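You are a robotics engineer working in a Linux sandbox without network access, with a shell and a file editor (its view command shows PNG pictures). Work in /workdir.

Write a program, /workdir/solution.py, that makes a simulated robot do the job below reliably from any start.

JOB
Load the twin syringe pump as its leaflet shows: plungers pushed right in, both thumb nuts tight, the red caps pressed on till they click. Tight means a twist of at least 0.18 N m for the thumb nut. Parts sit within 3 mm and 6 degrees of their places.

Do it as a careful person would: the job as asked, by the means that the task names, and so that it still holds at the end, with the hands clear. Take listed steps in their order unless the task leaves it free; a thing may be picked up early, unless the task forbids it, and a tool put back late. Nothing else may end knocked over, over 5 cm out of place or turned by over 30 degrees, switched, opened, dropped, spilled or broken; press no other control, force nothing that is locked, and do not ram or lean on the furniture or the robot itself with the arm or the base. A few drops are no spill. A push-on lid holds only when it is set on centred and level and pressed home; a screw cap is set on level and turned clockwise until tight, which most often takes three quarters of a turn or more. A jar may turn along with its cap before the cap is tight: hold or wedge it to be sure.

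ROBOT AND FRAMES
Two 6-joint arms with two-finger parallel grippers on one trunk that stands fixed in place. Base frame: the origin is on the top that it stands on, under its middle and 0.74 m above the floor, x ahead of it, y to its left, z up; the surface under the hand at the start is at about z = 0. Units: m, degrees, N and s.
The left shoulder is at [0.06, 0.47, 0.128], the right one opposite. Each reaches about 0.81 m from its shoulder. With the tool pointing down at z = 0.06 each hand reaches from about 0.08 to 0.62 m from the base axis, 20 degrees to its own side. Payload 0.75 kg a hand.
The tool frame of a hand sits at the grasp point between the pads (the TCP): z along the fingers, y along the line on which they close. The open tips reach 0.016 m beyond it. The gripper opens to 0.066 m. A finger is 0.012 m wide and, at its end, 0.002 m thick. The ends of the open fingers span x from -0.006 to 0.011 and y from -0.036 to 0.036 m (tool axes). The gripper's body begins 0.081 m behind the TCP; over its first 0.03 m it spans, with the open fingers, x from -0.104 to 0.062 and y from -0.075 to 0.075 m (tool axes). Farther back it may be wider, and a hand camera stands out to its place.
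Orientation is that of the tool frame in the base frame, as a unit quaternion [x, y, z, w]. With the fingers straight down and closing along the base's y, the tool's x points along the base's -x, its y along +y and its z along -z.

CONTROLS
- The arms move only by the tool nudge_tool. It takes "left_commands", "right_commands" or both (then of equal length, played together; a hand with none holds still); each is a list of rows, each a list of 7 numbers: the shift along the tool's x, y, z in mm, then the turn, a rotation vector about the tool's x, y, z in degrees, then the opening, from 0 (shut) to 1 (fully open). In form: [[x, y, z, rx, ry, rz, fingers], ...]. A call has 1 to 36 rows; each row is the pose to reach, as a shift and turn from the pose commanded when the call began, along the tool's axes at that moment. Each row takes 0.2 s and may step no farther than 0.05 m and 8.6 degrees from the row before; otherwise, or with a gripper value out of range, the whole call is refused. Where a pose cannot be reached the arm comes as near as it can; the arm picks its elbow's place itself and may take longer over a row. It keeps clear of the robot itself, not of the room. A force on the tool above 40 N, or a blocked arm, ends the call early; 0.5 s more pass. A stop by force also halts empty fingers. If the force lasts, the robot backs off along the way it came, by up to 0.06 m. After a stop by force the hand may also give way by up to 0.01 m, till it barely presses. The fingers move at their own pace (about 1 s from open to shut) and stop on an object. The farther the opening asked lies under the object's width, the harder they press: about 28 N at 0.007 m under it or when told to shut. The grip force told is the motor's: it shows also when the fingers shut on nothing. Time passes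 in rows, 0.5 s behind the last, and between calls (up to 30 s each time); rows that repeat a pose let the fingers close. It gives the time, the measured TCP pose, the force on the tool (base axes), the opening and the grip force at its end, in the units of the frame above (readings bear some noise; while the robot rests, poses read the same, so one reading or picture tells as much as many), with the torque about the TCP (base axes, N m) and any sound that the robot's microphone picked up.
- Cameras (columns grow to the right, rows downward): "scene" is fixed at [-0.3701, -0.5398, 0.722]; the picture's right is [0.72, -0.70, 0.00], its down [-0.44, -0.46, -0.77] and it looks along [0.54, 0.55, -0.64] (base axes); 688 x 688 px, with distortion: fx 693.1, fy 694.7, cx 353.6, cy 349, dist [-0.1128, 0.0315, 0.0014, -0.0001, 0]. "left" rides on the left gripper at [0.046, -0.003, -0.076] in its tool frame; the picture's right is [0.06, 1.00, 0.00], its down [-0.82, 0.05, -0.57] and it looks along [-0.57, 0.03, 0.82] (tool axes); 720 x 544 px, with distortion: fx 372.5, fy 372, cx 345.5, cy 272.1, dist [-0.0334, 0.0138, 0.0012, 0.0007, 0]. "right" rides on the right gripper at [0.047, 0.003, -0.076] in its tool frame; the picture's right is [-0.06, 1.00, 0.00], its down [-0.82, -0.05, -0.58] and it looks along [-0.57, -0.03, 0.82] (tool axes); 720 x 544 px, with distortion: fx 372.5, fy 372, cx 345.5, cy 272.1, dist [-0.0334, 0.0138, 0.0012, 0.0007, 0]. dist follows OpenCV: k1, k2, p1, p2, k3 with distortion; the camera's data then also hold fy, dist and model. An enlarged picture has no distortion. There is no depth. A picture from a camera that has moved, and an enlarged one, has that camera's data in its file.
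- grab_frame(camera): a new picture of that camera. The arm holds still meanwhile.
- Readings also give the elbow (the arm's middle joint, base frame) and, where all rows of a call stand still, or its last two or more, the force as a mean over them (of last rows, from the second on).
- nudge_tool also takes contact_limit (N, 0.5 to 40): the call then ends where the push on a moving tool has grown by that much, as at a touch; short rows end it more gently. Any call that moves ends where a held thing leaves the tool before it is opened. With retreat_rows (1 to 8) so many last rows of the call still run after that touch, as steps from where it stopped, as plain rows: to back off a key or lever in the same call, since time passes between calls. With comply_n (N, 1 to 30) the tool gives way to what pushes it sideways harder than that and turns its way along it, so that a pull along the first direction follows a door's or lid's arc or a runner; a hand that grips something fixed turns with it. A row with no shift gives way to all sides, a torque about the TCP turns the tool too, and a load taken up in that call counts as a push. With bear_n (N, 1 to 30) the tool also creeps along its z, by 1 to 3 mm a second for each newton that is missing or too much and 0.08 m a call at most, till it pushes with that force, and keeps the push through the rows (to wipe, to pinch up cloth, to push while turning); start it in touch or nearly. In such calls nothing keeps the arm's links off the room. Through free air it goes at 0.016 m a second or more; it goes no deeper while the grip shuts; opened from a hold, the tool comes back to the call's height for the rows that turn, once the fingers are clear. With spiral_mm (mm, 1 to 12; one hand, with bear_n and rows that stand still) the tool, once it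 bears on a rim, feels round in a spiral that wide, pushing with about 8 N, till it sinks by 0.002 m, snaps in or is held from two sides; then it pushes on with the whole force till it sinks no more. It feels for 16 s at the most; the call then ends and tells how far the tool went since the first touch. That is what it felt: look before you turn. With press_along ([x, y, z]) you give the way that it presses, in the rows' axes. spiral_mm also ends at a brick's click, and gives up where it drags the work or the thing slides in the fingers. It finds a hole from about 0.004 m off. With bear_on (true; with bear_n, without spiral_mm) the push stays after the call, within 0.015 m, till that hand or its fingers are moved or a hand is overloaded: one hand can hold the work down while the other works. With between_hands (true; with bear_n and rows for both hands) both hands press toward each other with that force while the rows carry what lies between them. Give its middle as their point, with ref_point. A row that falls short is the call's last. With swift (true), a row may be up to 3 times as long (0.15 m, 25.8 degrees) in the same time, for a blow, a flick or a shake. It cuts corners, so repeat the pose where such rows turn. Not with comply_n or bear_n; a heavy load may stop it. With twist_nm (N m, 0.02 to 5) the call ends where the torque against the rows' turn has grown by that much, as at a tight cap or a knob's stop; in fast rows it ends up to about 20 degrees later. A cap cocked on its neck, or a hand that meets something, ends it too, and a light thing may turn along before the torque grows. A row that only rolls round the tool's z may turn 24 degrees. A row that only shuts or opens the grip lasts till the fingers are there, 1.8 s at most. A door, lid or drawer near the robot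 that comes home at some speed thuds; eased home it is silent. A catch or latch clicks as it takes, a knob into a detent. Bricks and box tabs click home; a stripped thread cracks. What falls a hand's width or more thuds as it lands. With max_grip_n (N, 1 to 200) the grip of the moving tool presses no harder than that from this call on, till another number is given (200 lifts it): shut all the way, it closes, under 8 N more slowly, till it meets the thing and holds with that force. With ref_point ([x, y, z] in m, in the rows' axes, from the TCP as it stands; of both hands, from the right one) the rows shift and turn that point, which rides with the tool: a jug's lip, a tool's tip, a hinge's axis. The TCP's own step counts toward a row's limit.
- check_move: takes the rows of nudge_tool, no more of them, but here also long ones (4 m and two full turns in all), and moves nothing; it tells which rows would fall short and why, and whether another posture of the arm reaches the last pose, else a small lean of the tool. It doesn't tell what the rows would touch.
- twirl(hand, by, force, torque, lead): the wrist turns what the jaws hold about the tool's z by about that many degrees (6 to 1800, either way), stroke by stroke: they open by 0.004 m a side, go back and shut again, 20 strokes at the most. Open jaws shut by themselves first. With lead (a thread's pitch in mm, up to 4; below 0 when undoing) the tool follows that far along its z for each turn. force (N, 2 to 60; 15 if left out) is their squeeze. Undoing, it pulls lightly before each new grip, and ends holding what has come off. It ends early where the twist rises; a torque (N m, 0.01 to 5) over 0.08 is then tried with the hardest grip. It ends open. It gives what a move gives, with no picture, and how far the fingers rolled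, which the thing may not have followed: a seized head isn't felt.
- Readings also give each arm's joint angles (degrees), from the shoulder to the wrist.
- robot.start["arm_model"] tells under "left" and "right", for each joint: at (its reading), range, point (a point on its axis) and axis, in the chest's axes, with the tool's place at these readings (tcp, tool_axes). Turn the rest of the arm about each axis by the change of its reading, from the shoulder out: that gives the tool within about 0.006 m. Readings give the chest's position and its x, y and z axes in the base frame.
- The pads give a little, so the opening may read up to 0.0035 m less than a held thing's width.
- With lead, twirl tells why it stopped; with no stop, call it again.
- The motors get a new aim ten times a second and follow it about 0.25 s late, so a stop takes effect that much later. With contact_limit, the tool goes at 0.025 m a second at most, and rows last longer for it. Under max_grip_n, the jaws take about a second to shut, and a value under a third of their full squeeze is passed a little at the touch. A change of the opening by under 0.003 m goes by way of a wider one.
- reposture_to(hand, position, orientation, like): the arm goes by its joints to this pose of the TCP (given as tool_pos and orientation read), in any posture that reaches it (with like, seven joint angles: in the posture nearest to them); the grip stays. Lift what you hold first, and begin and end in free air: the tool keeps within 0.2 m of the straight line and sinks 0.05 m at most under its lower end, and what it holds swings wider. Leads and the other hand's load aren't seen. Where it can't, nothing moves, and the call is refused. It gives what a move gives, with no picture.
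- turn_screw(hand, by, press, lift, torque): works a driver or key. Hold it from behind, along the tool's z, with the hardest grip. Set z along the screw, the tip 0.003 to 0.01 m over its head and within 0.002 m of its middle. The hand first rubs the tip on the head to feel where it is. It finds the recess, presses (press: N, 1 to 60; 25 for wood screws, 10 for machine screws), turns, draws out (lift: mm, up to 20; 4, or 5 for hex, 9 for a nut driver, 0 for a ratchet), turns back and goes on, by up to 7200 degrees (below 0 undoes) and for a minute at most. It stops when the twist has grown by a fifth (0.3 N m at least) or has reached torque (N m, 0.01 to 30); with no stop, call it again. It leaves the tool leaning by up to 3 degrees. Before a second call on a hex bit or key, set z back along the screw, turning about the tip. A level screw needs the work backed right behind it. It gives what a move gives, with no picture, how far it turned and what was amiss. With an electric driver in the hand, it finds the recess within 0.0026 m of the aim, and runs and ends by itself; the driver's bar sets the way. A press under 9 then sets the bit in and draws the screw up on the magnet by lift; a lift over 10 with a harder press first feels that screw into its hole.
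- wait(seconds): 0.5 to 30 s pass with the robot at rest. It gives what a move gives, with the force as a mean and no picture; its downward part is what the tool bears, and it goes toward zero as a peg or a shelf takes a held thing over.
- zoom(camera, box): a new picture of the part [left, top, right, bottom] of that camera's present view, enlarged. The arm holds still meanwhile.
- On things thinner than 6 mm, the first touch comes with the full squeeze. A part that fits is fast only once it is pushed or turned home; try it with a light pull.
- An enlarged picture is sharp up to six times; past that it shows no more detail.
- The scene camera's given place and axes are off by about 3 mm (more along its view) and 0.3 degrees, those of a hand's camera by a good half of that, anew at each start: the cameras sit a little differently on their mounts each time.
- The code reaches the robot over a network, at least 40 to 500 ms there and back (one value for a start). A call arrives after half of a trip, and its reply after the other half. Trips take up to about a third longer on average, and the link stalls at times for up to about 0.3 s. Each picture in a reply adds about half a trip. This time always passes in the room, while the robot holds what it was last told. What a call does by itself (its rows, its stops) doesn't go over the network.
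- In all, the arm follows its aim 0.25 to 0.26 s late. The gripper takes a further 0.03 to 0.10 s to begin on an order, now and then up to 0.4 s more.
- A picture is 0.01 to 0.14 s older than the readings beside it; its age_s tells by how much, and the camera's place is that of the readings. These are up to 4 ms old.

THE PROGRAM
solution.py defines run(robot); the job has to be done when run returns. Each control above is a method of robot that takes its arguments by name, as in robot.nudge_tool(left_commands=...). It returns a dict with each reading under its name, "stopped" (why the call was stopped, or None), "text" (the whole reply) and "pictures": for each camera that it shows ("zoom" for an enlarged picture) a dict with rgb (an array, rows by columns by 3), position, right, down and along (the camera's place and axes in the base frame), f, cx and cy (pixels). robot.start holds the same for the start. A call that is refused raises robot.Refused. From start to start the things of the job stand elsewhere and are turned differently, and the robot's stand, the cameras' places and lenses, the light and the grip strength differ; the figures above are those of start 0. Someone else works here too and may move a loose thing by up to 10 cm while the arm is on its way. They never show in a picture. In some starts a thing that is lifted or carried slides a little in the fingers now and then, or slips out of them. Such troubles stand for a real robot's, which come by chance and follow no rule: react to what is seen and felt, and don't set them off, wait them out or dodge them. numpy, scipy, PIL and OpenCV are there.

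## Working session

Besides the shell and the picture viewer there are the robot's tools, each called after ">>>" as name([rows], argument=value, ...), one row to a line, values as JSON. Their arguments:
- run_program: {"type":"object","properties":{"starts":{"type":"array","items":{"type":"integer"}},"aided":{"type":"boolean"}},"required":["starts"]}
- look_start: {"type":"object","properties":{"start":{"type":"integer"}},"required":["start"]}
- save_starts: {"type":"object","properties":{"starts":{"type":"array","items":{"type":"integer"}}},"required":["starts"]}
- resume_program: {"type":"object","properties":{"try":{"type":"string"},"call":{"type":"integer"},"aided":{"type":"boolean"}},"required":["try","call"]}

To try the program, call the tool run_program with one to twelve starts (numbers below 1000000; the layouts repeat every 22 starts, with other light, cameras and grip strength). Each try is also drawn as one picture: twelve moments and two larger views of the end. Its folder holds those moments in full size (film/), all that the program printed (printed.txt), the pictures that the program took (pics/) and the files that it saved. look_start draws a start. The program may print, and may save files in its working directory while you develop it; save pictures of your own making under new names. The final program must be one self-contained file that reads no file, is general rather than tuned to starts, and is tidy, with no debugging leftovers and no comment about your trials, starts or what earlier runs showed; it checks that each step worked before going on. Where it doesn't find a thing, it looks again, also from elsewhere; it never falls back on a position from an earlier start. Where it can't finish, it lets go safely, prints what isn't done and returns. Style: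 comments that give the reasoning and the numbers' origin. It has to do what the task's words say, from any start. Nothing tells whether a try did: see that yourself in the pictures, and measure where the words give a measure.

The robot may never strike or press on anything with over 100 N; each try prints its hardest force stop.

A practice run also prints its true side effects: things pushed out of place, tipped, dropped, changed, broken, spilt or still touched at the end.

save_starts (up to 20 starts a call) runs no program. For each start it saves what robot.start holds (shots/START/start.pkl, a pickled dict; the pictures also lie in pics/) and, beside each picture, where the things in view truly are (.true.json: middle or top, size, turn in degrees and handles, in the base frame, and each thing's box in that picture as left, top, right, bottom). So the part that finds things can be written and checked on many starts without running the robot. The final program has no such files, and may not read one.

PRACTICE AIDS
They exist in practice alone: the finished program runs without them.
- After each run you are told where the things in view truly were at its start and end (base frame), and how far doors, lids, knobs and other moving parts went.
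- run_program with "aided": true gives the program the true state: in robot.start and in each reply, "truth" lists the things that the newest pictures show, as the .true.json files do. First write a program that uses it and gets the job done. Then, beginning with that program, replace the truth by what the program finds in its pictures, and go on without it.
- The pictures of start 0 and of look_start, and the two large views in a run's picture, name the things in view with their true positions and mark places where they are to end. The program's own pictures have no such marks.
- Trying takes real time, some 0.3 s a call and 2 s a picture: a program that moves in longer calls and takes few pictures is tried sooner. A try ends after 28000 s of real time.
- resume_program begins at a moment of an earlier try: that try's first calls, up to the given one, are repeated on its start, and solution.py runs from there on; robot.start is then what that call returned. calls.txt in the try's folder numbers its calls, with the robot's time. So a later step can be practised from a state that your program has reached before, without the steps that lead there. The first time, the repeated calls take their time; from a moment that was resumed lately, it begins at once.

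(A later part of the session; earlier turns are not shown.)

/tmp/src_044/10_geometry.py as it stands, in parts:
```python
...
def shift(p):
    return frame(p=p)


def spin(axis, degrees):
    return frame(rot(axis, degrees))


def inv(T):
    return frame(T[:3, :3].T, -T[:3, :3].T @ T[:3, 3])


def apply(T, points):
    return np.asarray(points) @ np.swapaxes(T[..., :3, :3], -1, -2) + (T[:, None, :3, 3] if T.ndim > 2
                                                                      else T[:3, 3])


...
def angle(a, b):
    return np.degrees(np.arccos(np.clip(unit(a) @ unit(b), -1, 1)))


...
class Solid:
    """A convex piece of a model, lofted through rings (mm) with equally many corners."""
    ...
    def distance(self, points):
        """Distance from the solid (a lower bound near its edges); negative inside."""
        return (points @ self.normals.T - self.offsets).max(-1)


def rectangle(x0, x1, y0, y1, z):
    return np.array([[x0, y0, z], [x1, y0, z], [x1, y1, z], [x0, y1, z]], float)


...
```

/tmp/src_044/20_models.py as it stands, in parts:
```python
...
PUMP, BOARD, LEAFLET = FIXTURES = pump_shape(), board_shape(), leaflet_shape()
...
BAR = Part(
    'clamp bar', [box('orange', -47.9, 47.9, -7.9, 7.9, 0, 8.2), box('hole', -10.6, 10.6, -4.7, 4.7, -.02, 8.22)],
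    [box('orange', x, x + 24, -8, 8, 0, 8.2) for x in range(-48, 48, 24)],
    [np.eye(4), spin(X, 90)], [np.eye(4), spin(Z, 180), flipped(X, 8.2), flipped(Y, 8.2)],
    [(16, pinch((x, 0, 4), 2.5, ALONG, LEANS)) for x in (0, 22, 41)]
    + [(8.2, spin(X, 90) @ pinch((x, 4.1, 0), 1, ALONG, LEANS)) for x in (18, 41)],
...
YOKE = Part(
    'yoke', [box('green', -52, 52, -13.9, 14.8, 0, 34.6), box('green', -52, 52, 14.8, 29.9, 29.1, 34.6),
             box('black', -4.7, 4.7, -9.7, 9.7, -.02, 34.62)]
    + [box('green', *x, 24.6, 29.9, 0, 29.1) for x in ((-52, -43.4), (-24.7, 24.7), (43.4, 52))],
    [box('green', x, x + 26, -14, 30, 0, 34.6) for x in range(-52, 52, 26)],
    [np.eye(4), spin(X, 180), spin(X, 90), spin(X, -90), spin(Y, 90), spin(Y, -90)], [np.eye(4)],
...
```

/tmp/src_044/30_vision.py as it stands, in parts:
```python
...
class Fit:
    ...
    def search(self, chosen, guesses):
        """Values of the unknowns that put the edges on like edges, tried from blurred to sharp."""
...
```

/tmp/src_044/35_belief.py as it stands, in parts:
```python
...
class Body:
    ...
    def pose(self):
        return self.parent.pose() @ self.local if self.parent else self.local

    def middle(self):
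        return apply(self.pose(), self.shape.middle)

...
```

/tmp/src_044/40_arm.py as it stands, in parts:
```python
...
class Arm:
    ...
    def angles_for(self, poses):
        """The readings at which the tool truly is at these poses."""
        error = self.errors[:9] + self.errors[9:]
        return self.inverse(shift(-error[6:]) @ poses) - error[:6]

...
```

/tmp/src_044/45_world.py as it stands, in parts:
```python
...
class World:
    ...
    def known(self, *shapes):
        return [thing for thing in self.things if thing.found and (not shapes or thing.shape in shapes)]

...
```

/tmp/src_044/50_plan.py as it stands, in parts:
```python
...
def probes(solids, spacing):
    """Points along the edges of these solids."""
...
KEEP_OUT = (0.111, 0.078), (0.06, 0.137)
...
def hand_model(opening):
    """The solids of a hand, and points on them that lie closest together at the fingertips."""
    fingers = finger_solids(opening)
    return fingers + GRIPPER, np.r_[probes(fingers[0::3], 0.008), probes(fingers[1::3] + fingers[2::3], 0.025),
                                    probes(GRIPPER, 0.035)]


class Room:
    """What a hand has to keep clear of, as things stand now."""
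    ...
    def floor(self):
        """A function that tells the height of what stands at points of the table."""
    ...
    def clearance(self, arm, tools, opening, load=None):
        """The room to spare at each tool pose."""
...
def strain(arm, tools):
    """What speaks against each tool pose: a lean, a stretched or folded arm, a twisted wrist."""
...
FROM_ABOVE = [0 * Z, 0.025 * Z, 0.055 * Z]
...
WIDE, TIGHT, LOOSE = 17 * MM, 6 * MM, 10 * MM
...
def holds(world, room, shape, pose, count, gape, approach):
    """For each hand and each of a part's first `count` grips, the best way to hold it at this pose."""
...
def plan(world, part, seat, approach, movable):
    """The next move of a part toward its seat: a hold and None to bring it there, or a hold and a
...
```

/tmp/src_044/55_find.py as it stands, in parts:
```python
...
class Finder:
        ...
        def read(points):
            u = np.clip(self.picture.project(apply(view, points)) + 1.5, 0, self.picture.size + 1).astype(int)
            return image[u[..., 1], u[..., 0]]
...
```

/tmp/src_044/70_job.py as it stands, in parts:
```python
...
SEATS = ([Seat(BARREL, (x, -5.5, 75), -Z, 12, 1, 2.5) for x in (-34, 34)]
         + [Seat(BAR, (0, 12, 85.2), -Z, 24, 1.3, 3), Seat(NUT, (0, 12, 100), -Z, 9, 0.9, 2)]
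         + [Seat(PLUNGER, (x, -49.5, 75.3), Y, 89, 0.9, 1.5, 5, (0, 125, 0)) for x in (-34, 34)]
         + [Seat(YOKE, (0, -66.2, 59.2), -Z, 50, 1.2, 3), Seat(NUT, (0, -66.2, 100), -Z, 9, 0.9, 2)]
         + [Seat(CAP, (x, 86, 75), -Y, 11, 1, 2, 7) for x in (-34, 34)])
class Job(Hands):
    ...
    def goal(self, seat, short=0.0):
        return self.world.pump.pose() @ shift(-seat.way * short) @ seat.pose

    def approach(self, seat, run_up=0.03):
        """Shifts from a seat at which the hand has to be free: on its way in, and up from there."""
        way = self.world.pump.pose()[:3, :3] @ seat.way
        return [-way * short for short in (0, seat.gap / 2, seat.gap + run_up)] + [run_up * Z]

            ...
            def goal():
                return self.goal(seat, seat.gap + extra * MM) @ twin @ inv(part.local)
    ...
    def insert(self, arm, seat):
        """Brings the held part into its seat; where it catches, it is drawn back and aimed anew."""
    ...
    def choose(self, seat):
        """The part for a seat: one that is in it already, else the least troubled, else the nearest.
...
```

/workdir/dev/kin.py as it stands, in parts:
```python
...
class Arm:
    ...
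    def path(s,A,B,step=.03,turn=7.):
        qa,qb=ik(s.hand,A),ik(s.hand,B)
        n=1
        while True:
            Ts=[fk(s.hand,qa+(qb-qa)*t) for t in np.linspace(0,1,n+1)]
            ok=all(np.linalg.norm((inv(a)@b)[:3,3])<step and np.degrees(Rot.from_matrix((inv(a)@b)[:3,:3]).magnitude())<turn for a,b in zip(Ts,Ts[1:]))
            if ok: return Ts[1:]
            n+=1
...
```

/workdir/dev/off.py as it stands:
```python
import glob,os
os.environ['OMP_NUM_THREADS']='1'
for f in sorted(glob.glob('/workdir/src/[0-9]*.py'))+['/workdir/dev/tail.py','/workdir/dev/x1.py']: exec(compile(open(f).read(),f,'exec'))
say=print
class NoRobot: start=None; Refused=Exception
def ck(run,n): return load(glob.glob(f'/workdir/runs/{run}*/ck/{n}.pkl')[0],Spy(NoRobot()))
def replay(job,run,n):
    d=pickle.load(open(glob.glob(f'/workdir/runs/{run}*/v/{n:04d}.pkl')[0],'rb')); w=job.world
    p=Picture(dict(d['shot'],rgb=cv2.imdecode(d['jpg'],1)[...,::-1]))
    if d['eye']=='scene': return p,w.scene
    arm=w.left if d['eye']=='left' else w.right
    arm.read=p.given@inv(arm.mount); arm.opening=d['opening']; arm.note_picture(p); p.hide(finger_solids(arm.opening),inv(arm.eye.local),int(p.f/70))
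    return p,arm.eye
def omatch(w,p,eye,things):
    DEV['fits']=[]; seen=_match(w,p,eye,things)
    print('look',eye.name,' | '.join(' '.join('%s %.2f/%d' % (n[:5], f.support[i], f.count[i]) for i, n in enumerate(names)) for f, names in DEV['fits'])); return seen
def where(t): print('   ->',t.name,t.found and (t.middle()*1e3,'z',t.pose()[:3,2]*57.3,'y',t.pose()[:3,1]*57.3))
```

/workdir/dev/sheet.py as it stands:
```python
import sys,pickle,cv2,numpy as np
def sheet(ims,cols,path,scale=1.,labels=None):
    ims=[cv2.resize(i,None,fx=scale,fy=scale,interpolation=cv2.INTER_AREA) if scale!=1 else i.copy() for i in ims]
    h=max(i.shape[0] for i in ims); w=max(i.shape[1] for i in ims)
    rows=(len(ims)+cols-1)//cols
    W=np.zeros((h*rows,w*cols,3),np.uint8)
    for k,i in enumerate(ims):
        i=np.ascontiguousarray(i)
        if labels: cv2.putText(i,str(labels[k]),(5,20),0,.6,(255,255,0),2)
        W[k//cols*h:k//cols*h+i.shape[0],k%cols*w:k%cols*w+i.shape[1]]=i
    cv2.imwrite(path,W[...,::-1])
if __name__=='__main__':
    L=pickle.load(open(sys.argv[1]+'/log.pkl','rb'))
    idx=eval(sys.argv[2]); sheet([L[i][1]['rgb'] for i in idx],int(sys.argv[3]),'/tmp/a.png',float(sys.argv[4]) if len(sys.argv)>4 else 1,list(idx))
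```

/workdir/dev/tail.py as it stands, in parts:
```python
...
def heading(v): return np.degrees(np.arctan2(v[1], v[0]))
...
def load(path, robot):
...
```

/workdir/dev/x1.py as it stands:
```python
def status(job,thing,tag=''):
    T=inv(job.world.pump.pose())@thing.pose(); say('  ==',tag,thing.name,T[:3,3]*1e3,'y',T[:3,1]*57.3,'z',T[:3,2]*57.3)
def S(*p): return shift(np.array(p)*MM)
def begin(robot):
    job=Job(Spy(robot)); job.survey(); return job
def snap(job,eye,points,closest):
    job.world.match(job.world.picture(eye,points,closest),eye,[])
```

View /workdir/runs/045_start13/film.png

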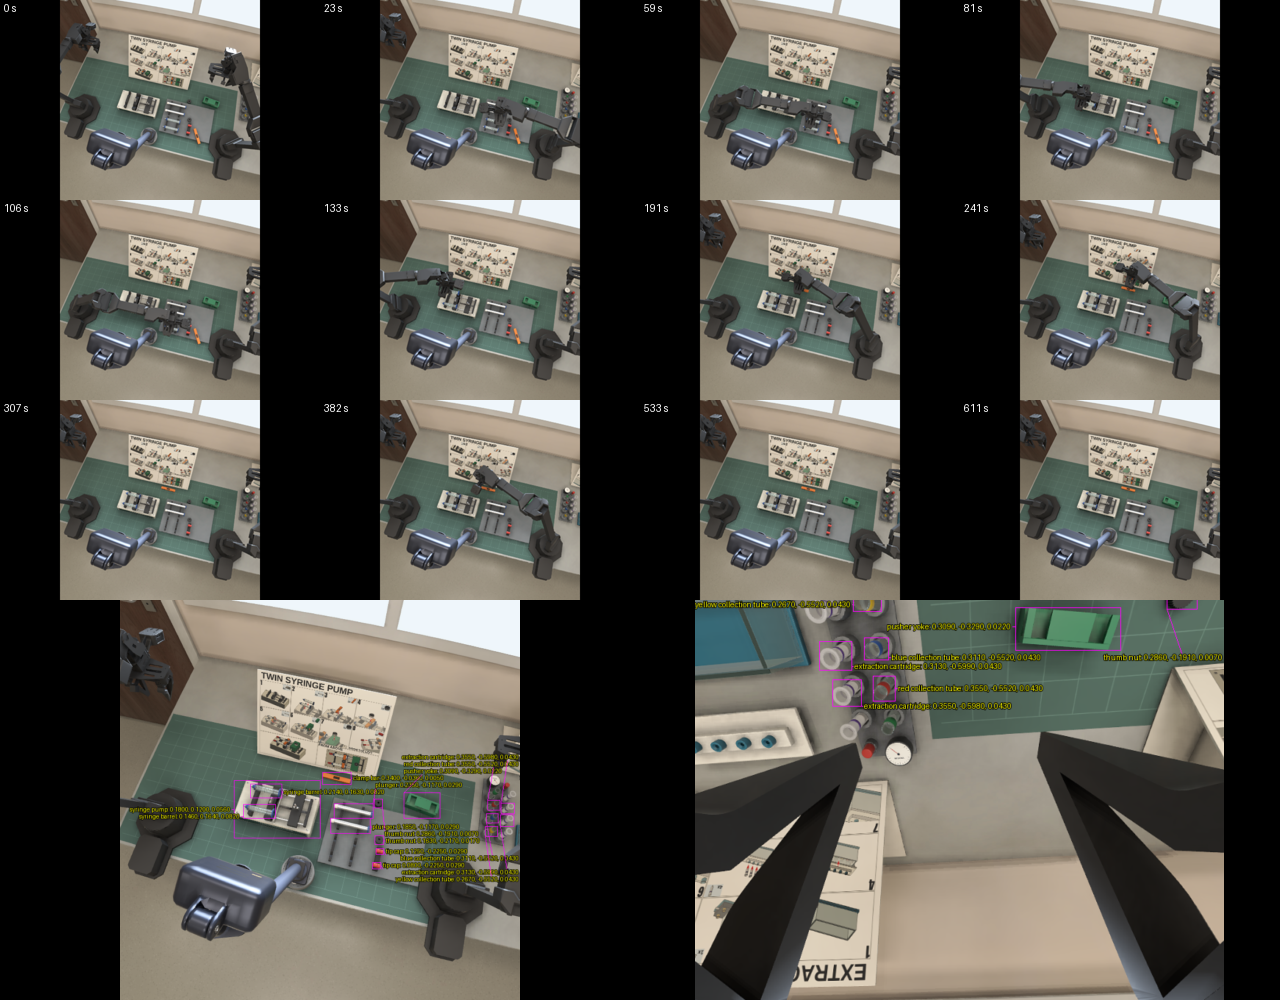

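View /workdir/runs/045_start17/film.png

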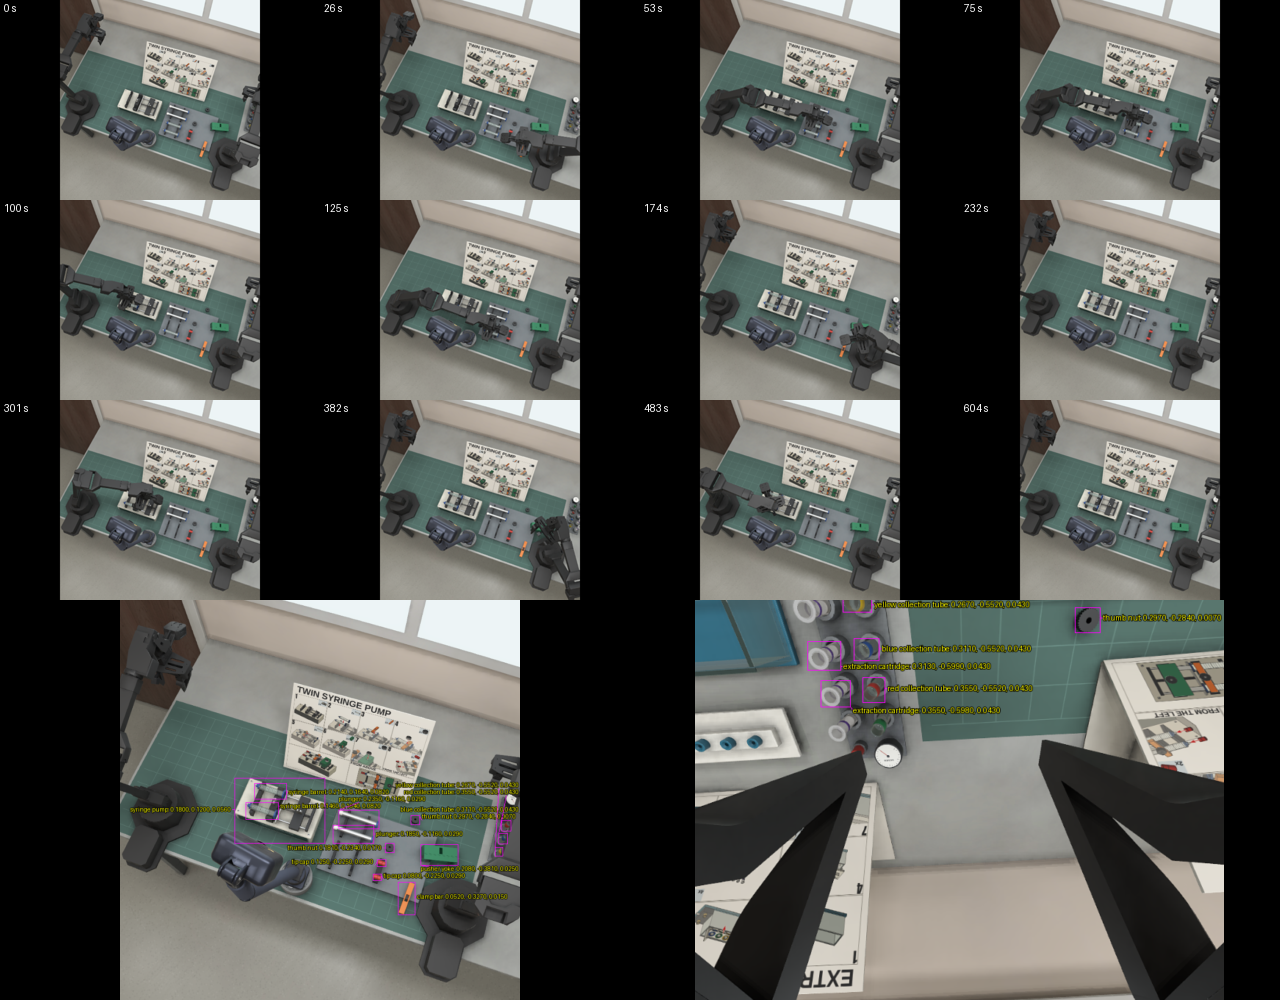

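>>> save_starts(starts=[11,12,13,14,15,16,17,18,19,20,21])

```text
shots/11: start.pkl, pics/000_scene.true.json, pics/000_right.true.json, pics/000_left.true.json
shots/12: start.pkl, pics/000_scene.true.json, pics/000_right.true.json, pics/000_left.true.json
shots/13: start.pkl, pics/000_scene.true.json, pics/000_right.true.json, pics/000_left.true.json
shots/14: start.pkl, pics/000_scene.true.json, pics/000_right.true.json, pics/000_left.true.json
shots/15: start.pkl, pics/000_scene.true.json, pics/000_right.true.json, pics/000_left.true.json
shots/16: start.pkl, pics/000_scene.true.json, pics/000_right.true.json, pics/000_left.true.json
shots/17: start.pkl, pics/000_scene.true.json, pics/000_right.true.json, pics/000_left.true.json
shots/18: start.pkl, pics/000_scene.true.json, pics/000_right.true.json, pics/000_left.true.json
shots/19: start.pkl, pics/000_scene.true.json, pics/000_right.true.json, pics/000_left.true.json
shots/20: start.pkl, pics/000_scene.true.json, pics/000_right.true.json, pics/000_left.true.json
shots/21: start.pkl, pics/000_scene.true.json, pics/000_right.true.json, pics/000_left.true.json
```

```bash
cd /workdir; grep -n zoom runs/045_start13/calls.txt | sed -n 25,45p | tr '\n' ';'; ls runs/045_start13/pics | grep png | tr '\n' ' '; cat dev/m.py; cat dev/lib.py | head -30; ls dev
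```

```text
89:89 136.5 s zoom;94:94 142.8 s zoom;105:105 157.9 s zoom;108:108 162.1 s zoom;112:112 175.9 s zoom;114:114 178.0 s zoom;117:117 181.5 s zoom;120:120 185.6 s zoom;122:122 190.7 s zoom;133:133 205.2 s zoom;138:138 220.0 s zoom;141:141 228.9 s zoom;144:144 236.2 s zoom;147:147 241.2 s zoom;151:151 253.3 s zoom;153:153 258.7 s zoom;156:156 265.1 s zoom;160:160 278.3 s zoom;163:163 283.9 s zoom;166:166 287.8 s zoom;168:168 293.8 s zoom;000_left.png 000_right.png 000_scene.png 007_zoom.png 010_zoom.png 011_zoom.png 012_zoom.png 016_zoom.png 020_zoom.png 021_zoom.png 023_zoom.png 027_zoom.png 031_zoom.png 038_zoom.png 044_zoom.png 054_zoom.png 058_zoom.png 062_zoom.png 064_zoom.png 066_zoom.png 077_zoom.png 081_zoom.png 085_zoom.png 094_zoom.png 101_zoom.png 105_zoom.png 109_zoom.png 111_zoom.png 117_zoom.png 130_zoom.png 133_zoom.png 138_zoom.png 140_zoom.png 144_zoom.png 147_zoom.png 150_zoom.png 162_zoom.png 168_zoom.png 172_zoom.png 175_zoom.png 179_zoom.png 183_zoom.png 186_zoom.png 189_zoom.png 194_zoom.png 197_zoom.png 201_zoom.png 203_zoom.png 206_zoom.png 211_zoom.png 216_zoom.png 218_zoom.png 221_zoom.png 226_zoom.png 229_zoom.png 231_zoom.png 235_zoom.png 240_zoom.png 244_zoom.png 246_zoom.png 250_zoom.png 253_zoom.png 256_zoom.png 259_zoom.png 262_zoom.png 267_zoom.png 271_zoom.png 274_zoom.png 276_zoom.png 279_zoom.png 283_zoom.png 288_zoom.png 291_zoom.png 295_zoom.png 298_zoom.png 301_zoom.png 305_zoom.png 308_zoom.png 311_zoom.png 314_zoom.png 317_zoom.png 319_zoom.png 323_zoom.png 326_zoom.png 329_zoom.png 331_zoom.png 334_zoom.png 337_zoom.png 342_zoom.png # m.py cols scale RUN:id RUN:id[r] ...
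import sys,glob,cv2,pickle
sys.path.insert(0,'/workdir/dev')
from sheet import sheet
ims=[];ids=[]
for a in sys.argv[3:]:
    r,i=a.split(':'); d=sorted(glob.glob('/workdir/runs/'+r+'*'))[-1]; raw=i.endswith('r'); i=int(i.rstrip('r'))
    import os
    raw=raw or not os.path.exists(f'{d}/v/{i:04d}.jpg')
    ims.append((cv2.imdecode(pickle.load(open(f'{d}/v/{i:04d}.pkl','rb'))['jpg'],1) if raw else cv2.imread(f'{d}/v/{i:04d}.jpg'))[...,::-1]); ids.append(i)
sheet(ims,int(sys.argv[1]),'/tmp/a.png',float(sys.argv[2]),ids)
import pickle,sys,time,glob,json,os
sys.path.insert(0,'/workdir/dev')
for f in sorted(glob.glob('/workdir/src/[0-9]*.py')): exec(compile(open(f).read(),f,'exec'))
from sheet import sheet
np.set_printoptions(precision=2,suppress=True,linewidth=170)
def draw(fit,chosen=None,gap=3):
    pic=fit.picture; im=pic.rgb.copy(); im[pic.hidden>0]=im[pic.hidden>0]//4*3+np.uint8([20,0,20])
    try:
        e=Edges(pic,fit.placed(),chosen or list(range(len(fit.things))),gap); u,_=fit.linearise(e)
        for p,s in zip(u,e.signed): cv2.circle(im,tuple(np.round(p).astype(int)),0,(255,0,255) if s else (0,255,255),1)
    except Exception as x: pass
    return im
class Fake:
    def __init__(s,start): s.start=start
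def truth_init(w,tr):
    used=set()
    def put(shape,T,d):
        t=[t for t in w.things if t.shape is shape and not t.found][0]; t.put(T,d)
    bs=[np.array(t['centre']) for t in tr if t['name']=='syringe barrel']
    for t in tr:
        c=np.array(t['centre']); n=t['name']
        if n=='syringe pump': put(PUMP,shift(c*[1,1,0]+[0,0,.007]),spread([1,1,.1],[.05,.05,.3]))
        if n=='syringe barrel': put(BARREL,shift(c-[0,.0495,0]),spread([1,1,1],[1,.1,1]))
        if n=='plunger': put(PLUNGER,shift(c-[0,.0625,0]),spread([1,1,1],[1,.1,1]))
        if n=='tip cap': put(CAP,shift(c-[0,.011,0]),spread([1,1,1],[1,.1,1]))
        if n=='thumb nut': put(NUT,shift(c-[0,0,.007]),spread(1,[1+t['tilt'],1+t['tilt'],.1]))
        if n=='clamp bar': put(BAR,frame(rot(Z,t['yaw']+90),c-[0,0,.0045]),spread(1,1+t['tilt']))
        if n=='pusher yoke': put(YOKE,frame(rot(Z,t['yaw']+90),c)@shift([0,-.007,-.0175]),spread(1,1+t['tilt']))
    put(BOARD,shift(np.mean(bs,0)*[1,1,0]+[.055,-.091,0]),spread([2,2,.1],[.05,.05,1.5]))
P.json
__pycache__
ba.py
bench.py
err.pkl
err7.pkl
err8.pkl
faces.py
finds.py
flips.py
geometry_old.py
j.py
kin.py
l.py
last.sh
lib.py
lib0.py
m.py
models_dev.py
mount.pkl
off.py
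plot.py
poses.pkl
r.py
sheet.py
sub.py
sv.py
t_find.py
tail.py
unused.py
v.py
vision_old.py
x1.py
x2.py
x3.py
x4.py
x5.py
x6.py
x7.py
x8.py
z.py
```

```bash
cd /workdir; cat > dev/p.py <<'EOF'
# p.py RUN cols scale id id ...  (pics/ of a clean run) -> /tmp/a.png
import sys,glob,cv2
sys.path.insert(0,'/workdir/dev')
from sheet import sheet
d=sorted(glob.glob('/workdir/runs/'+sys.argv[1]+'*'))[-1]; ids=[int(i) for i in sys.argv[4:]]
sheet([cv2.imread(f'{d}/pics/{i:03d}_zoom.png')[...,::-1] for i in ids],int(sys.argv[2]),'/tmp/a.png',float(sys.argv[3]),ids)
EOF
python dev/p.py 045_start13 4 0.5 130 133 138 140 144 147 150 162 168 172 175 179
```

```text
(no output)
```

View /tmp/a.png

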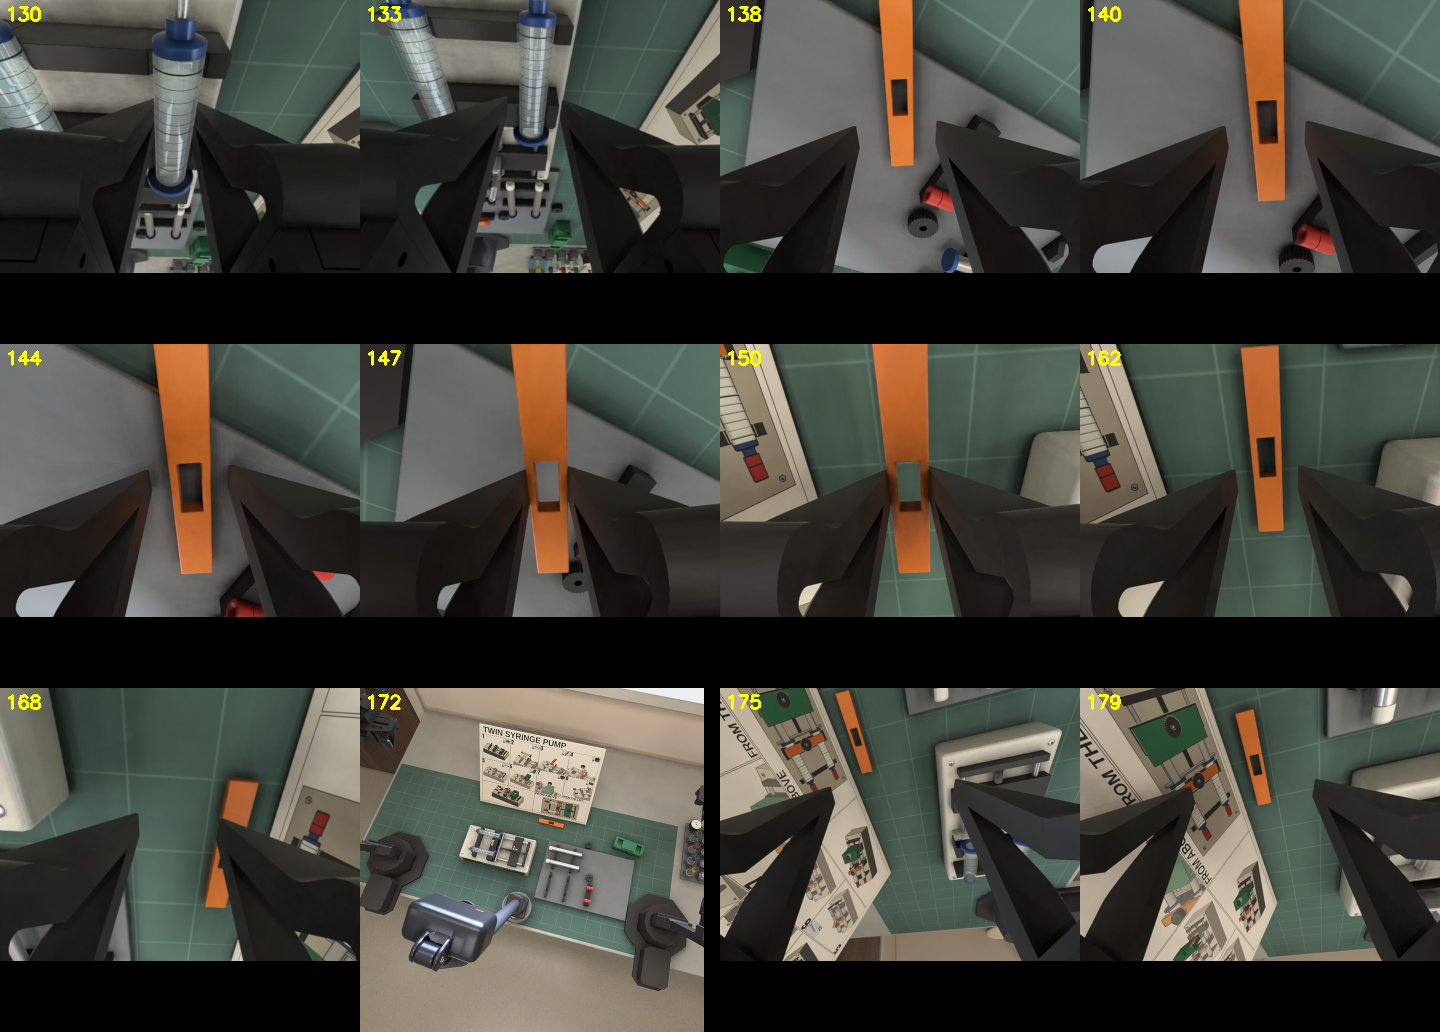

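```bash
cd /workdir/dev; cat > scenes.py <<'EOF'
exec(open('/workdir/dev/off.py').read())
import json,sys,time
np.set_printoptions(precision=1, suppress=True, linewidth=200)
def things(S):
    out=[]
    for f in sorted(glob.glob(f'/workdir/shots/{S}/pics/*.true.json'),reverse=True):
        d=json.load(open(f)); d=d['things'] if isinstance(d,dict) and 'things' in d else d
        for t in d:
            if not any(t['name']==o['name'] and np.allclose(t['centre'],o['centre'],atol=.003) for o in out): out.append(t)
    return out
if __name__=='__main__':
    for S in range(22):
        T=things(S)
        print(S,[(t['name'][:8],t['centre'],t['yaw'],t['tilt']) for t in T if t['name'] in ('syringe pump leaflet','pusher yoke','clamp bar','parts board')],len(T))
EOF
python scenes.py; python -c "
import json;d=json.load(open('/workdir/shots/0/pics/000_scene.true.json'));print(d.keys())"
```

```text
0 [('clamp ba', [-0.011, -0.247, 0.005], -135.0, 0), ('pusher y', [0.332, -0.216, 0.017], 94.0, 0)] 16
1 [('clamp ba', [0.065, -0.335, 0.015], 134.0, 0), ('pusher y', [0.221, -0.421, 0.017], 69.0, 0)] 16
2 [('clamp ba', [0.012, -0.29, 0.005], -138.0, 0), ('pusher y', [0.345, -0.249, 0.017], 30.0, 0), ('parts bo', [0.189, -0.196, 0.013], -92.0, 0)] 15
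3 [('clamp ba', [0.096, -0.285, 0.015], -57.0, 0), ('pusher y', [0.238, -0.377, 0.025], -126.0, 9)] 16
4 [('clamp ba', [0.012, -0.285, 0.01], 122.0, 7), ('pusher y', [0.145, -0.325, 0.027], 165.0, 0)] 16
5 [('clamp ba', [0.086, -0.185, 0.015], -47.0, 0), ('pusher y', [0.214, -0.33, 0.017], 66.0, 0), ('syringe ', [0.467, 0.109, 0.133], -90.0, 0), ('parts bo', [0.169, -0.093, 0.013], -90.0, 0)] 16
6 [('clamp ba', [-0.01, -0.182, 0.005], -76.0, 0), ('pusher y', [0.249, -0.395, 0.025], 51.0, 9), ('parts bo', [0.171, -0.22, 0.013], -88.0, 0)] 16
7 [('clamp ba', [-0.01, -0.246, 0.005], -59.0, 0), ('pusher y', [0.33, -0.188, 0.017], 88.0, 0), ('syringe ', [0.436, 0.156, 0.133], -90.0, 0)] 16
8 [('clamp ba', [0.097, -0.34, 0.015], 96.0, 0), ('pusher y', [0.24, -0.417, 0.022], 179.0, 6)] 16
9 [('clamp ba', [-0.017, -0.298, 0.005], 170.0, 0), ('pusher y', [0.297, -0.217, 0.022], -8.0, 14)] 16
10 [('clamp ba', [0.085, -0.292, 0.015], 85.0, 0), ('pusher y', [0.232, -0.339, 0.027], -38.0, 0)] 16
11 [('clamp ba', [0.084, -0.299, 0.015], 57.0, 0), ('pusher y', [0.218, -0.402, 0.023], 116.0, 6)] 16
12 [('clamp ba', [0.075, -0.327, 0.015], 48.0, 0), ('pusher y', [0.206, -0.372, 0.028], -46.0, 12)] 16
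13 [('clamp ba', [0.075, -0.283, 0.015], 119.0, 0), ('pusher y', [0.309, -0.329, 0.022], 172.0, 90), ('parts bo', [0.16, -0.205, 0.013], -90.0, 0)] 16
14 [('clamp ba', [-0.01, -0.258, 0.005], -55.0, 0), ('pusher y', [0.223, -0.419, 0.024], -41.0, 7)] 16
15 [('clamp ba', [-0.004, -0.152, 0.005], -30.0, 0), ('pusher y', [0.336, -0.159, 0.023], -108.0, 6), ('syringe ', [0.457, 0.244, 0.133], -92.0, 0), ('parts bo', [0.171, -0.097, 0.013], -90.0, 0)] 16
16 [('clamp ba', [0.25, -0.453, 0.005], 19.0, 0), ('pusher y', [0.006, -0.239, 0.023], 65.0, 6), ('parts bo', [0.167, -0.195, 0.013], -90.0, 0)] 16
17 [('clamp ba', [0.052, -0.327, 0.015], -93.0, 0), ('pusher y', [0.208, -0.381, 0.025], 15.0, 8)] 16
18 [('clamp ba', [0.282, -0.427, 0.005], -65.0, 0), ('pusher y', [0.235, -0.286, 0.027], 43.0, 0), ('syringe ', [0.468, 0.108, 0.133], -97.0, 0), ('parts bo', [0.169, -0.2, 0.013], -86.0, 0)] 16
19 [('clamp ba', [0.352, -0.382, 0.005], -171.0, 0), ('pusher y', [0.006, -0.288, 0.017], 177.0, 0)] 16
20 [('clamp ba', [0.322, -0.177, 0.011], -78.0, 7), ('pusher y', [0.207, -0.315, 0.022], -148.0, 14), ('syringe ', [0.446, 0.182, 0.133], -83.0, 0)] 16
21 [('clamp ba', [-0.009, -0.276, 0.005], 71.0, 0), ('pusher y', [0.268, -0.289, 0.027], -95.0, 0)] 16
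dict_keys(['time_s', 'things'])
```

```bash
cd /workdir/dev; cat > moved.py <<'EOF'
# random displacements of the next part (from its place or its relay spot); saves the cases -> /tmp/moved_K.pkl
exec(open('/workdir/dev/off.py').read())
import sys,time
np.set_printoptions(precision=1, suppress=True, linewidth=200)
say=lambda *a:None
K=int(sys.argv[1]); rng=np.random.default_rng(K); out=[]; t0=time.time()
cks=[(d.split('/')[-3],int(d.split('/')[-1][:-4])) for d in sorted(glob.glob('/workdir/runs/04[24]_*/ck/*.pkl'))]
while time.time()-t0<float(sys.argv[2]):
    r,n=cks[rng.integers(len(cks))]; job=ck(r,n); w=job.world
    if job.troubled or any(a.load for a in w.arms): continue
    seat=SEATS[len(job.done)]; part=job.choose(seat); shape=part.shape
    if not part.found: continue
    room=Room(w,part); floor=room.floor(); bases=[part.pose()]
    try: h,spot=plan(w,part,job.goal(seat),job.approach(seat),True)
    except Trouble: continue
    if spot is not None: bases.append(spot)
    for k in range(4):
        b=rng.integers(len(bases)); a=rng.uniform(0,2*np.pi); d=rng.uniform(.03,.1)
        T=shift([d*np.cos(a),d*np.sin(a),0])@bases[b]; m=apply(T,shape.middle)
        rest=min(shape.rests,key=lambda R:angle((T@shape.twins)[:,2,:3],R[2,:3]).min())
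        ax=[v for v in (X,Y) if abs((rest[:3,:3]@v)[2])<.5][-1]
        T=shift([m[0],m[1],0])@spin(Z,heading(T[:3,:3]@ax)-heading(rest[:3,:3]@ax)+rng.uniform(-15,15))@rest
        P=apply(T,probes(shape.bulk,.005)); f=floor(P)
        if f.max()>.011 or (f.min()<.005 and f.max()>.005) or P[:,0].min()<-.04: continue
        T=shift(f.max()*Z)@T
        if room.distance(apply(T,probes(shape.bulk,.005))*[1,1,0]+[0,0,f.max()+.006]).min()<.004: continue
        t=time.time(); tiers=[len(holds(w,rm,shape,T,c,g,FROM_ABOVE)) for rm,c,g in ((room,shape.seating,WIDE),)]
        if not tiers[0]: tiers+=[len(holds(w,rm,shape,T,len(shape.grips),TIGHT,FROM_ABOVE)) for rm in (room,Room(w,part,margin=0))]
        out.append((r,n,shape.name,int(b),T,tiers))
pickle.dump(out,open(f'/tmp/moved_{K}.pkl','wb'))
EOF
(python moved.py 1 150 &) ; python moved.py 2 150; sleep 6; cat > /tmp/t24.py <<'EOF'
import pickle,glob,collections,numpy as np
np.set_printoptions(precision=0, suppress=True, linewidth=200)
O=[o for f in glob.glob('/tmp/moved_*.pkl') for o in pickle.load(open(f,'rb'))]
C=collections.defaultdict(lambda:np.zeros(4,int))
for r,n,name,b,T,t in O:
    k=next((i for i,x in enumerate(t) if x),3); C[name,b][k]+=1
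    if k>=2: print(r,n,name,b,T[:3,3]*1e3,'x-heading %.0f'%np.degrees(np.arctan2(T[1,0],T[0,0])),t)
for k in sorted(C): print(k,C[k])
EOF
python /tmp/t24.py
```

```text
044_start47 743 cap 1 [330.  18.   6.] x-heading -14 [0, 0, 3]
044_start70 116 clamp bar 1 [262.  58.   0.] x-heading 86 [0, 0, 0]
044_start53 683 cap 1 [290.  89.   6.] x-heading -33 [0, 0, 6]
('barrel', 0) [15  1  0  0]
('cap', 0) [84  6  0  0]
('cap', 1) [34  9  2  0]
('clamp bar', 0) [14  0  0  0]
('clamp bar', 1) [8 2 0 1]
('plunger', 0) [14  6  0  0]
('thumb nut', 0) [129   3   0   0]
('thumb nut', 1) [13 11  0  0]
('yoke', 0) [28  8  0  0]
```

```bash
cd /workdir/dev; cat > /tmp/t25.py <<'EOF'
exec(open('/workdir/dev/off.py').read())
np.set_printoptions(precision=1, suppress=True, linewidth=200)
job=ck('044_start76',97); w=job.world; seat=SEATS[2]; bar=w.known(BAR)[0]; arm=w.right
print([a.errors[:6] for a in w.arms], w.board.pose()[:3,3])
for a in w.arms: a.errors[:]=0
bar.local=shift([.052,-.327,.0099])@spin(Z,-3)
w.known(YOKE)[0].local=shift([.208,-.388,.005])@spin(Z,105)
room=Room(w,bar,margin=0)
tools=(bar.pose()@BAR.twins[:2,None]@BAR.grips[:33]).reshape(-1,4,4)
solids,points=hand_model(.022)
rows=[]
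for k,T in enumerate(tools):
    s=strain(arm,T[None])[0]
    P=apply(T,points); x,y,z=(P-arm.shoulder*[1,1,0]).T
    ff=[np.maximum(np.hypot(x,y)-r,z-t) for r,t in KEEP_OUT]
    rows.append((k,s,ff[0].min()*1e3,ff[1].min()*1e3,room.clearance(arm,T[None],.022)[0]*1e3,*arm.angles_for(T),*points[np.min(ff,0).argmin()]*1e3))
R=np.array(rows); print(R[np.argsort(-R[:,4])][:20])
EOF
python /tmp/t25.py; cat x8.py; cat x6.py | head -40
```

```text
[array([-0.9,  0.3, -0.1,  1.7, -2.4, -0.7]), array([ 0.2,  0.1,  0.5, -1.3, -0.7,  0.7])] [ 0.2 -0.2 -0. ]
[[ 55.    7.    2.5  45.3  -5.5 142.2   8.9 142.4 -26.9  74.9 -16.5  22.   50.8 -38. ]
 [ 56.    3.5  -3.   32.8 -11.  138.4   0.2 145.9 -25.4  69.1 -21.8  22.   50.8 -38. ]
 [ 10.    8.5  -6.6  27.3 -14.6 138.8   5.8 146.4 -29.7  73.3 162.4 -10.  -50.8 -38. ]
 [ 54.    8.5  -6.6  27.3 -14.6 138.8   5.8 146.4 -29.7  73.3 162.4 -10.  -50.8 -38. ]
 [ 58.    0.7  -7.3  12.3 -15.3 125.4 -16.  152.4 -18.5  57.7 -39.7  22.   50.8 -38. ]
 [ 57.    1.6  -7.3  21.3 -15.3 133.   -8.2 149.3 -22.9  63.3 -29.2  22.   50.8 -38. ]
 [ 33.    7.   -9.   29.1 -17.  139.2   6.8 146.  -29.5  72.8 -17.1  22.   50.8 -38. ]
 [ 11.    7.   -9.   29.1 -17.  139.2   6.8 146.  -29.5  72.8 -17.1  22.   50.8 -38. ]
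 [ 12.    3.5  -9.3  18.7 -17.3 134.7  -2.3 149.3 -27.9  67.5 -23.4  22.   50.8 -38. ]
 [ 34.    3.5  -9.3  18.7 -17.3 134.7  -2.3 149.3 -27.9  67.5 -23.4  22.   50.8 -38. ]
 [ 59.    0.5 -10.    6.8 -18.  115.3 -22.4 155.1 -11.1  52.6 -54.5   6.   50.8 -38. ]
 [  9.    4.9 -10.5  17.  -18.5 134.1  -3.2 149.6 -28.2  67.9 156.  -10.  -50.8 -38. ]
 [ 53.    4.9 -10.5  17.  -18.5 134.1  -3.2 149.6 -28.2  67.9 156.  -10.  -50.8 -38. ]
 [  8.    2.9 -11.3   9.3 -19.3 127.5 -11.9 152.5 -25.4  62.4 147.  -10.  -50.8 -38. ]
 [ 52.    2.9 -11.3   9.3 -19.3 127.5 -11.9 152.5 -25.4  62.4 147.  -10.  -50.8 -38. ]
 [ 13.    1.6 -11.5  10.5 -19.5 128.3 -11.  152.2 -25.2  62.  -32.1   6.   50.8 -38. ]
 [ 35.    1.6 -11.5  10.5 -19.5 128.3 -11.  152.2 -25.2  62.  -32.1   6.   50.8 -38. ]
 [ 23.    3.5 -11.6  14.1 -19.6  41.   -3.3 150.6  29.1  66.8  24.1   6.  -50.8 -38. ]
 [ 51.    1.8 -12.1   5.6 -20.1 118.5 -19.4 155.  -20.4  57.  134.5   6.  -50.8 -38. ]
 [  7.    1.8 -12.1   5.6 -20.1 118.5 -19.4 155.  -20.4  57.  134.5   6.  -50.8 -38. ]]
def run(robot):
    w=World(robot); rng=np.random.default_rng(2); out=[]
    while len(out)<500:
        arm=w.right if len(out)%2 else w.left; sg=-1 if arm is w.right else 1
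        phi=sg*rng.uniform(-40,100); z=rng.choice([rng.uniform(.015,.04),rng.uniform(.015,.11),rng.uniform(.01,.33)]); lr=rng.choice([0,rng.uniform(-45,45)]); face=rng.uniform(-180,180)
        poses=np.array([tool_pose(rot(Z,phi)@[r,0,z],face,lr) for r in np.linspace(.2,.035,34)])
        q=arm.inverse(poses)
        if not np.all((q>LOWEST)&(q<HIGHEST)): continue
        mid=arm.forward((q[0]+arm.angles)/2)
        mid[2,3]=max(mid[2,3],.2); mid[0,3]=max(mid[0,3],.25)
        steps=[step_between(arm.read,p) for p in [mid,*poses]]
        rows=[[*map(float,np.r_[s[:3]/MM,np.degrees(s[3:]),.65])] for s in steps]
        try: t=robot.check_move(**{arm.name+'_commands':rows})['text']
        except robot.Refused as e: t='REFUSED '+str(e)
        out.append(dict(arm=arm.name,par=(phi,z,lr,face),poses=poses,q=q,text=t))
        if len(out)<6: print(out[-1]['par'],t)
    pickle.dump(out,open('probe.pkl','wb'))
def run(robot):
    w=World(robot); rng=np.random.default_rng(1); out=[]
    for n in range(700):
        arm=w.right if n%5 else w.left; sg=1 if arm is w.right else -1
        phi=sg*rng.uniform(-20,135); z=rng.choice([rng.uniform(.01,.08),rng.uniform(.01,.35)]); lr=rng.uniform(-60,40); lt=rng.choice([0,rng.uniform(-45,45)]); roll=rng.uniform(-150,150)
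        poses=np.array([shift(arm.shoulder*[1,1,0])@spin(Z,phi)@shift([r,0,z])@spin(X,lt)@spin(Y,180-lr)@spin(Z,roll) for r in np.linspace(.36,.04,34)])
        q=arm.inverse(poses)
        if not np.all((q[0]>LOWEST)&(q[0]<HIGHEST)): continue
        mid=arm.forward((q[0]+arm.angles)/2)
        steps=[step_between(arm.read,p) for p in [mid,*poses]]
        rows=[[*map(float,np.r_[s[:3]/MM,np.degrees(s[3:]),1])] for s in steps]
        try: t=robot.check_move(**{arm.name+'_commands':rows})['text']
        except robot.Refused as e: t='REFUSED '+str(e)
        out.append(dict(arm=arm.name,par=(phi,z,lr,lt,roll),poses=poses,q=q,text=t))
        if n<12: print(out[-1]['par'],t)
    pickle.dump(out,open('probe.pkl','wb'))
```

```bash
cd /workdir/dev; cat > cover.py <<'EOF'
# cover.py K seconds SHAPE seat: random flat poses all over the plausible table; which tier has a take
exec(open('/workdir/dev/off.py').read())
import sys,time
np.set_printoptions(precision=1, suppress=True, linewidth=200)
say=lambda *a:None
def worlds(seatno):
    W=[]
    for d in sorted(glob.glob('/workdir/runs/044_*')):
        r=d.split('/')[-1]; n=int(re.search(r'\[(\d+)\] CHECKPOINT seat %d'%seatno,open(d+'/log.txt').read())[1]); W.append((r,n,ck(r,n)))
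    return W
def sample(rng,job,part):
    w=job.world; shape=part.shape; room=Room(w,part); floor=room.floor(); dy=w.pump.middle()[1]-.12
    leaf=w.known(LEAFLET)[0]; room.placed=[(s if s is not LEAFLET.bulk else [Solid('white',rectangle(0,200,-210,210,0),rectangle(150,160,-210,210,260))],p) for s,p in room.placed]
    while True:
        T=shift([rng.uniform(-.03,.40),rng.uniform(-.48,.1)+dy,0])@spin(Z,rng.uniform(0,360))@shape.rests[0]
        P=apply(T,probes(shape.bulk,.005)); m=apply(T,shape.middle); f=floor(m[None])[0]; f=f if f<.011 else 0
        if P[:,0].min()<-.05: continue
        if room.distance(P*[1,1,0]+[0,0,f+.007]).min()<.006: continue
        if apply(inv(leaf.pose()),m)[0]>0.02: continue
        return shift(f*Z)@T
def tier(w,part,T):
    shape=part.shape
    for k,(mg,c,g) in enumerate(((.006,shape.seating,WIDE),(.006,len(shape.grips),TIGHT),(0,len(shape.grips),TIGHT))):
        if holds(w,Room(w,part,margin=mg),shape,T,c,g,FROM_ABOVE): return k
    return 3
if __name__=='__main__':
    K=int(sys.argv[1]); rng=np.random.default_rng(K); out=[]; t0=time.time(); seatno=int(sys.argv[3]); W=worlds(seatno)
    while time.time()-t0<float(sys.argv[2]):
        r,n,job=W[rng.integers(len(W))]; part=job.choose(SEATS[seatno]); T=sample(rng,job,part)
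        out.append((r,n,T,tier(job.world,part,T)))
    pickle.dump(out,open(f'/tmp/cover_{seatno}.pkl','wb')); print(SEATS[seatno].shape.name,np.bincount([o[3] for o in out],minlength=4))
    print(' '.join('(%d,%d)'%tuple(apply(o[2],SEATS[seatno].shape.middle)[:2]*1e3-[0,100*('71' in o[0])]) for o in out if o[3]==3))
EOF
(python cover.py 1 90 2; python cover.py 1 50 7;  python cover.py 1 40 1 ) > /tmp/o1.txt 2>&1 & (python cover.py 1 90 6; python cover.py 1 50 8; python cover.py 1 40 4); wait; cat /tmp/o1.txt
```

```text
yoke [2283  325    0    1]
(129,-359)
cap [316  35   3   7]
(17,-363) (185,-434) (304,59) (-19,-379) (28,-356) (34,-354) (333,66)
plunger [166  62   2   2]
(186,-472) (303,-50)
clamp bar [1507  164   52   69]
(93,77) (277,78) (190,-20) (330,-474) (265,-474) (228,-458) (88,-342) (340,46) (-3,-370) (204,-467) (202,-423) (337,60) (97,-359) (82,50) (85,77) (306,31) (329,-4) (186,-455) (266,90) (192,-474) (91,-333) (187,-423) (202,-425) (345,-92) (307,66) (350,-192) (337,1) (188,-422) (92,85) (201,-463) (207,-458) (301,-479) (245,-458) (68,25) (200,-450) (178,-31) (118,-357) (353,41) (88,92) (272,-473) (270,84) (189,-425) (263,93) (-6,-367) (326,80) (82,6) (236,-479) (67,-424) (224,-469) (207,-464) (79,90) (220,-453) (249,-481) (281,-466) (230,-459) (256,-463) (175,-391) (342,46) (14,-350) (335,-478) (295,-478) (204,-440) (327,-474) (322,-113) (85,43) (226,-457) (180,-447) (216,-477) (335,-45)
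thumb nut [343 115  10  14]
(69,7) (186,-469) (24,-352) (153,-392) (25,-358) (28,-354) (34,-354) (176,-448) (322,38) (176,-439) (317,61) (308,67) (318,48) (191,-477)
barrel [215  30   2   3]
(148,-462) (184,-458) (104,-353)
```

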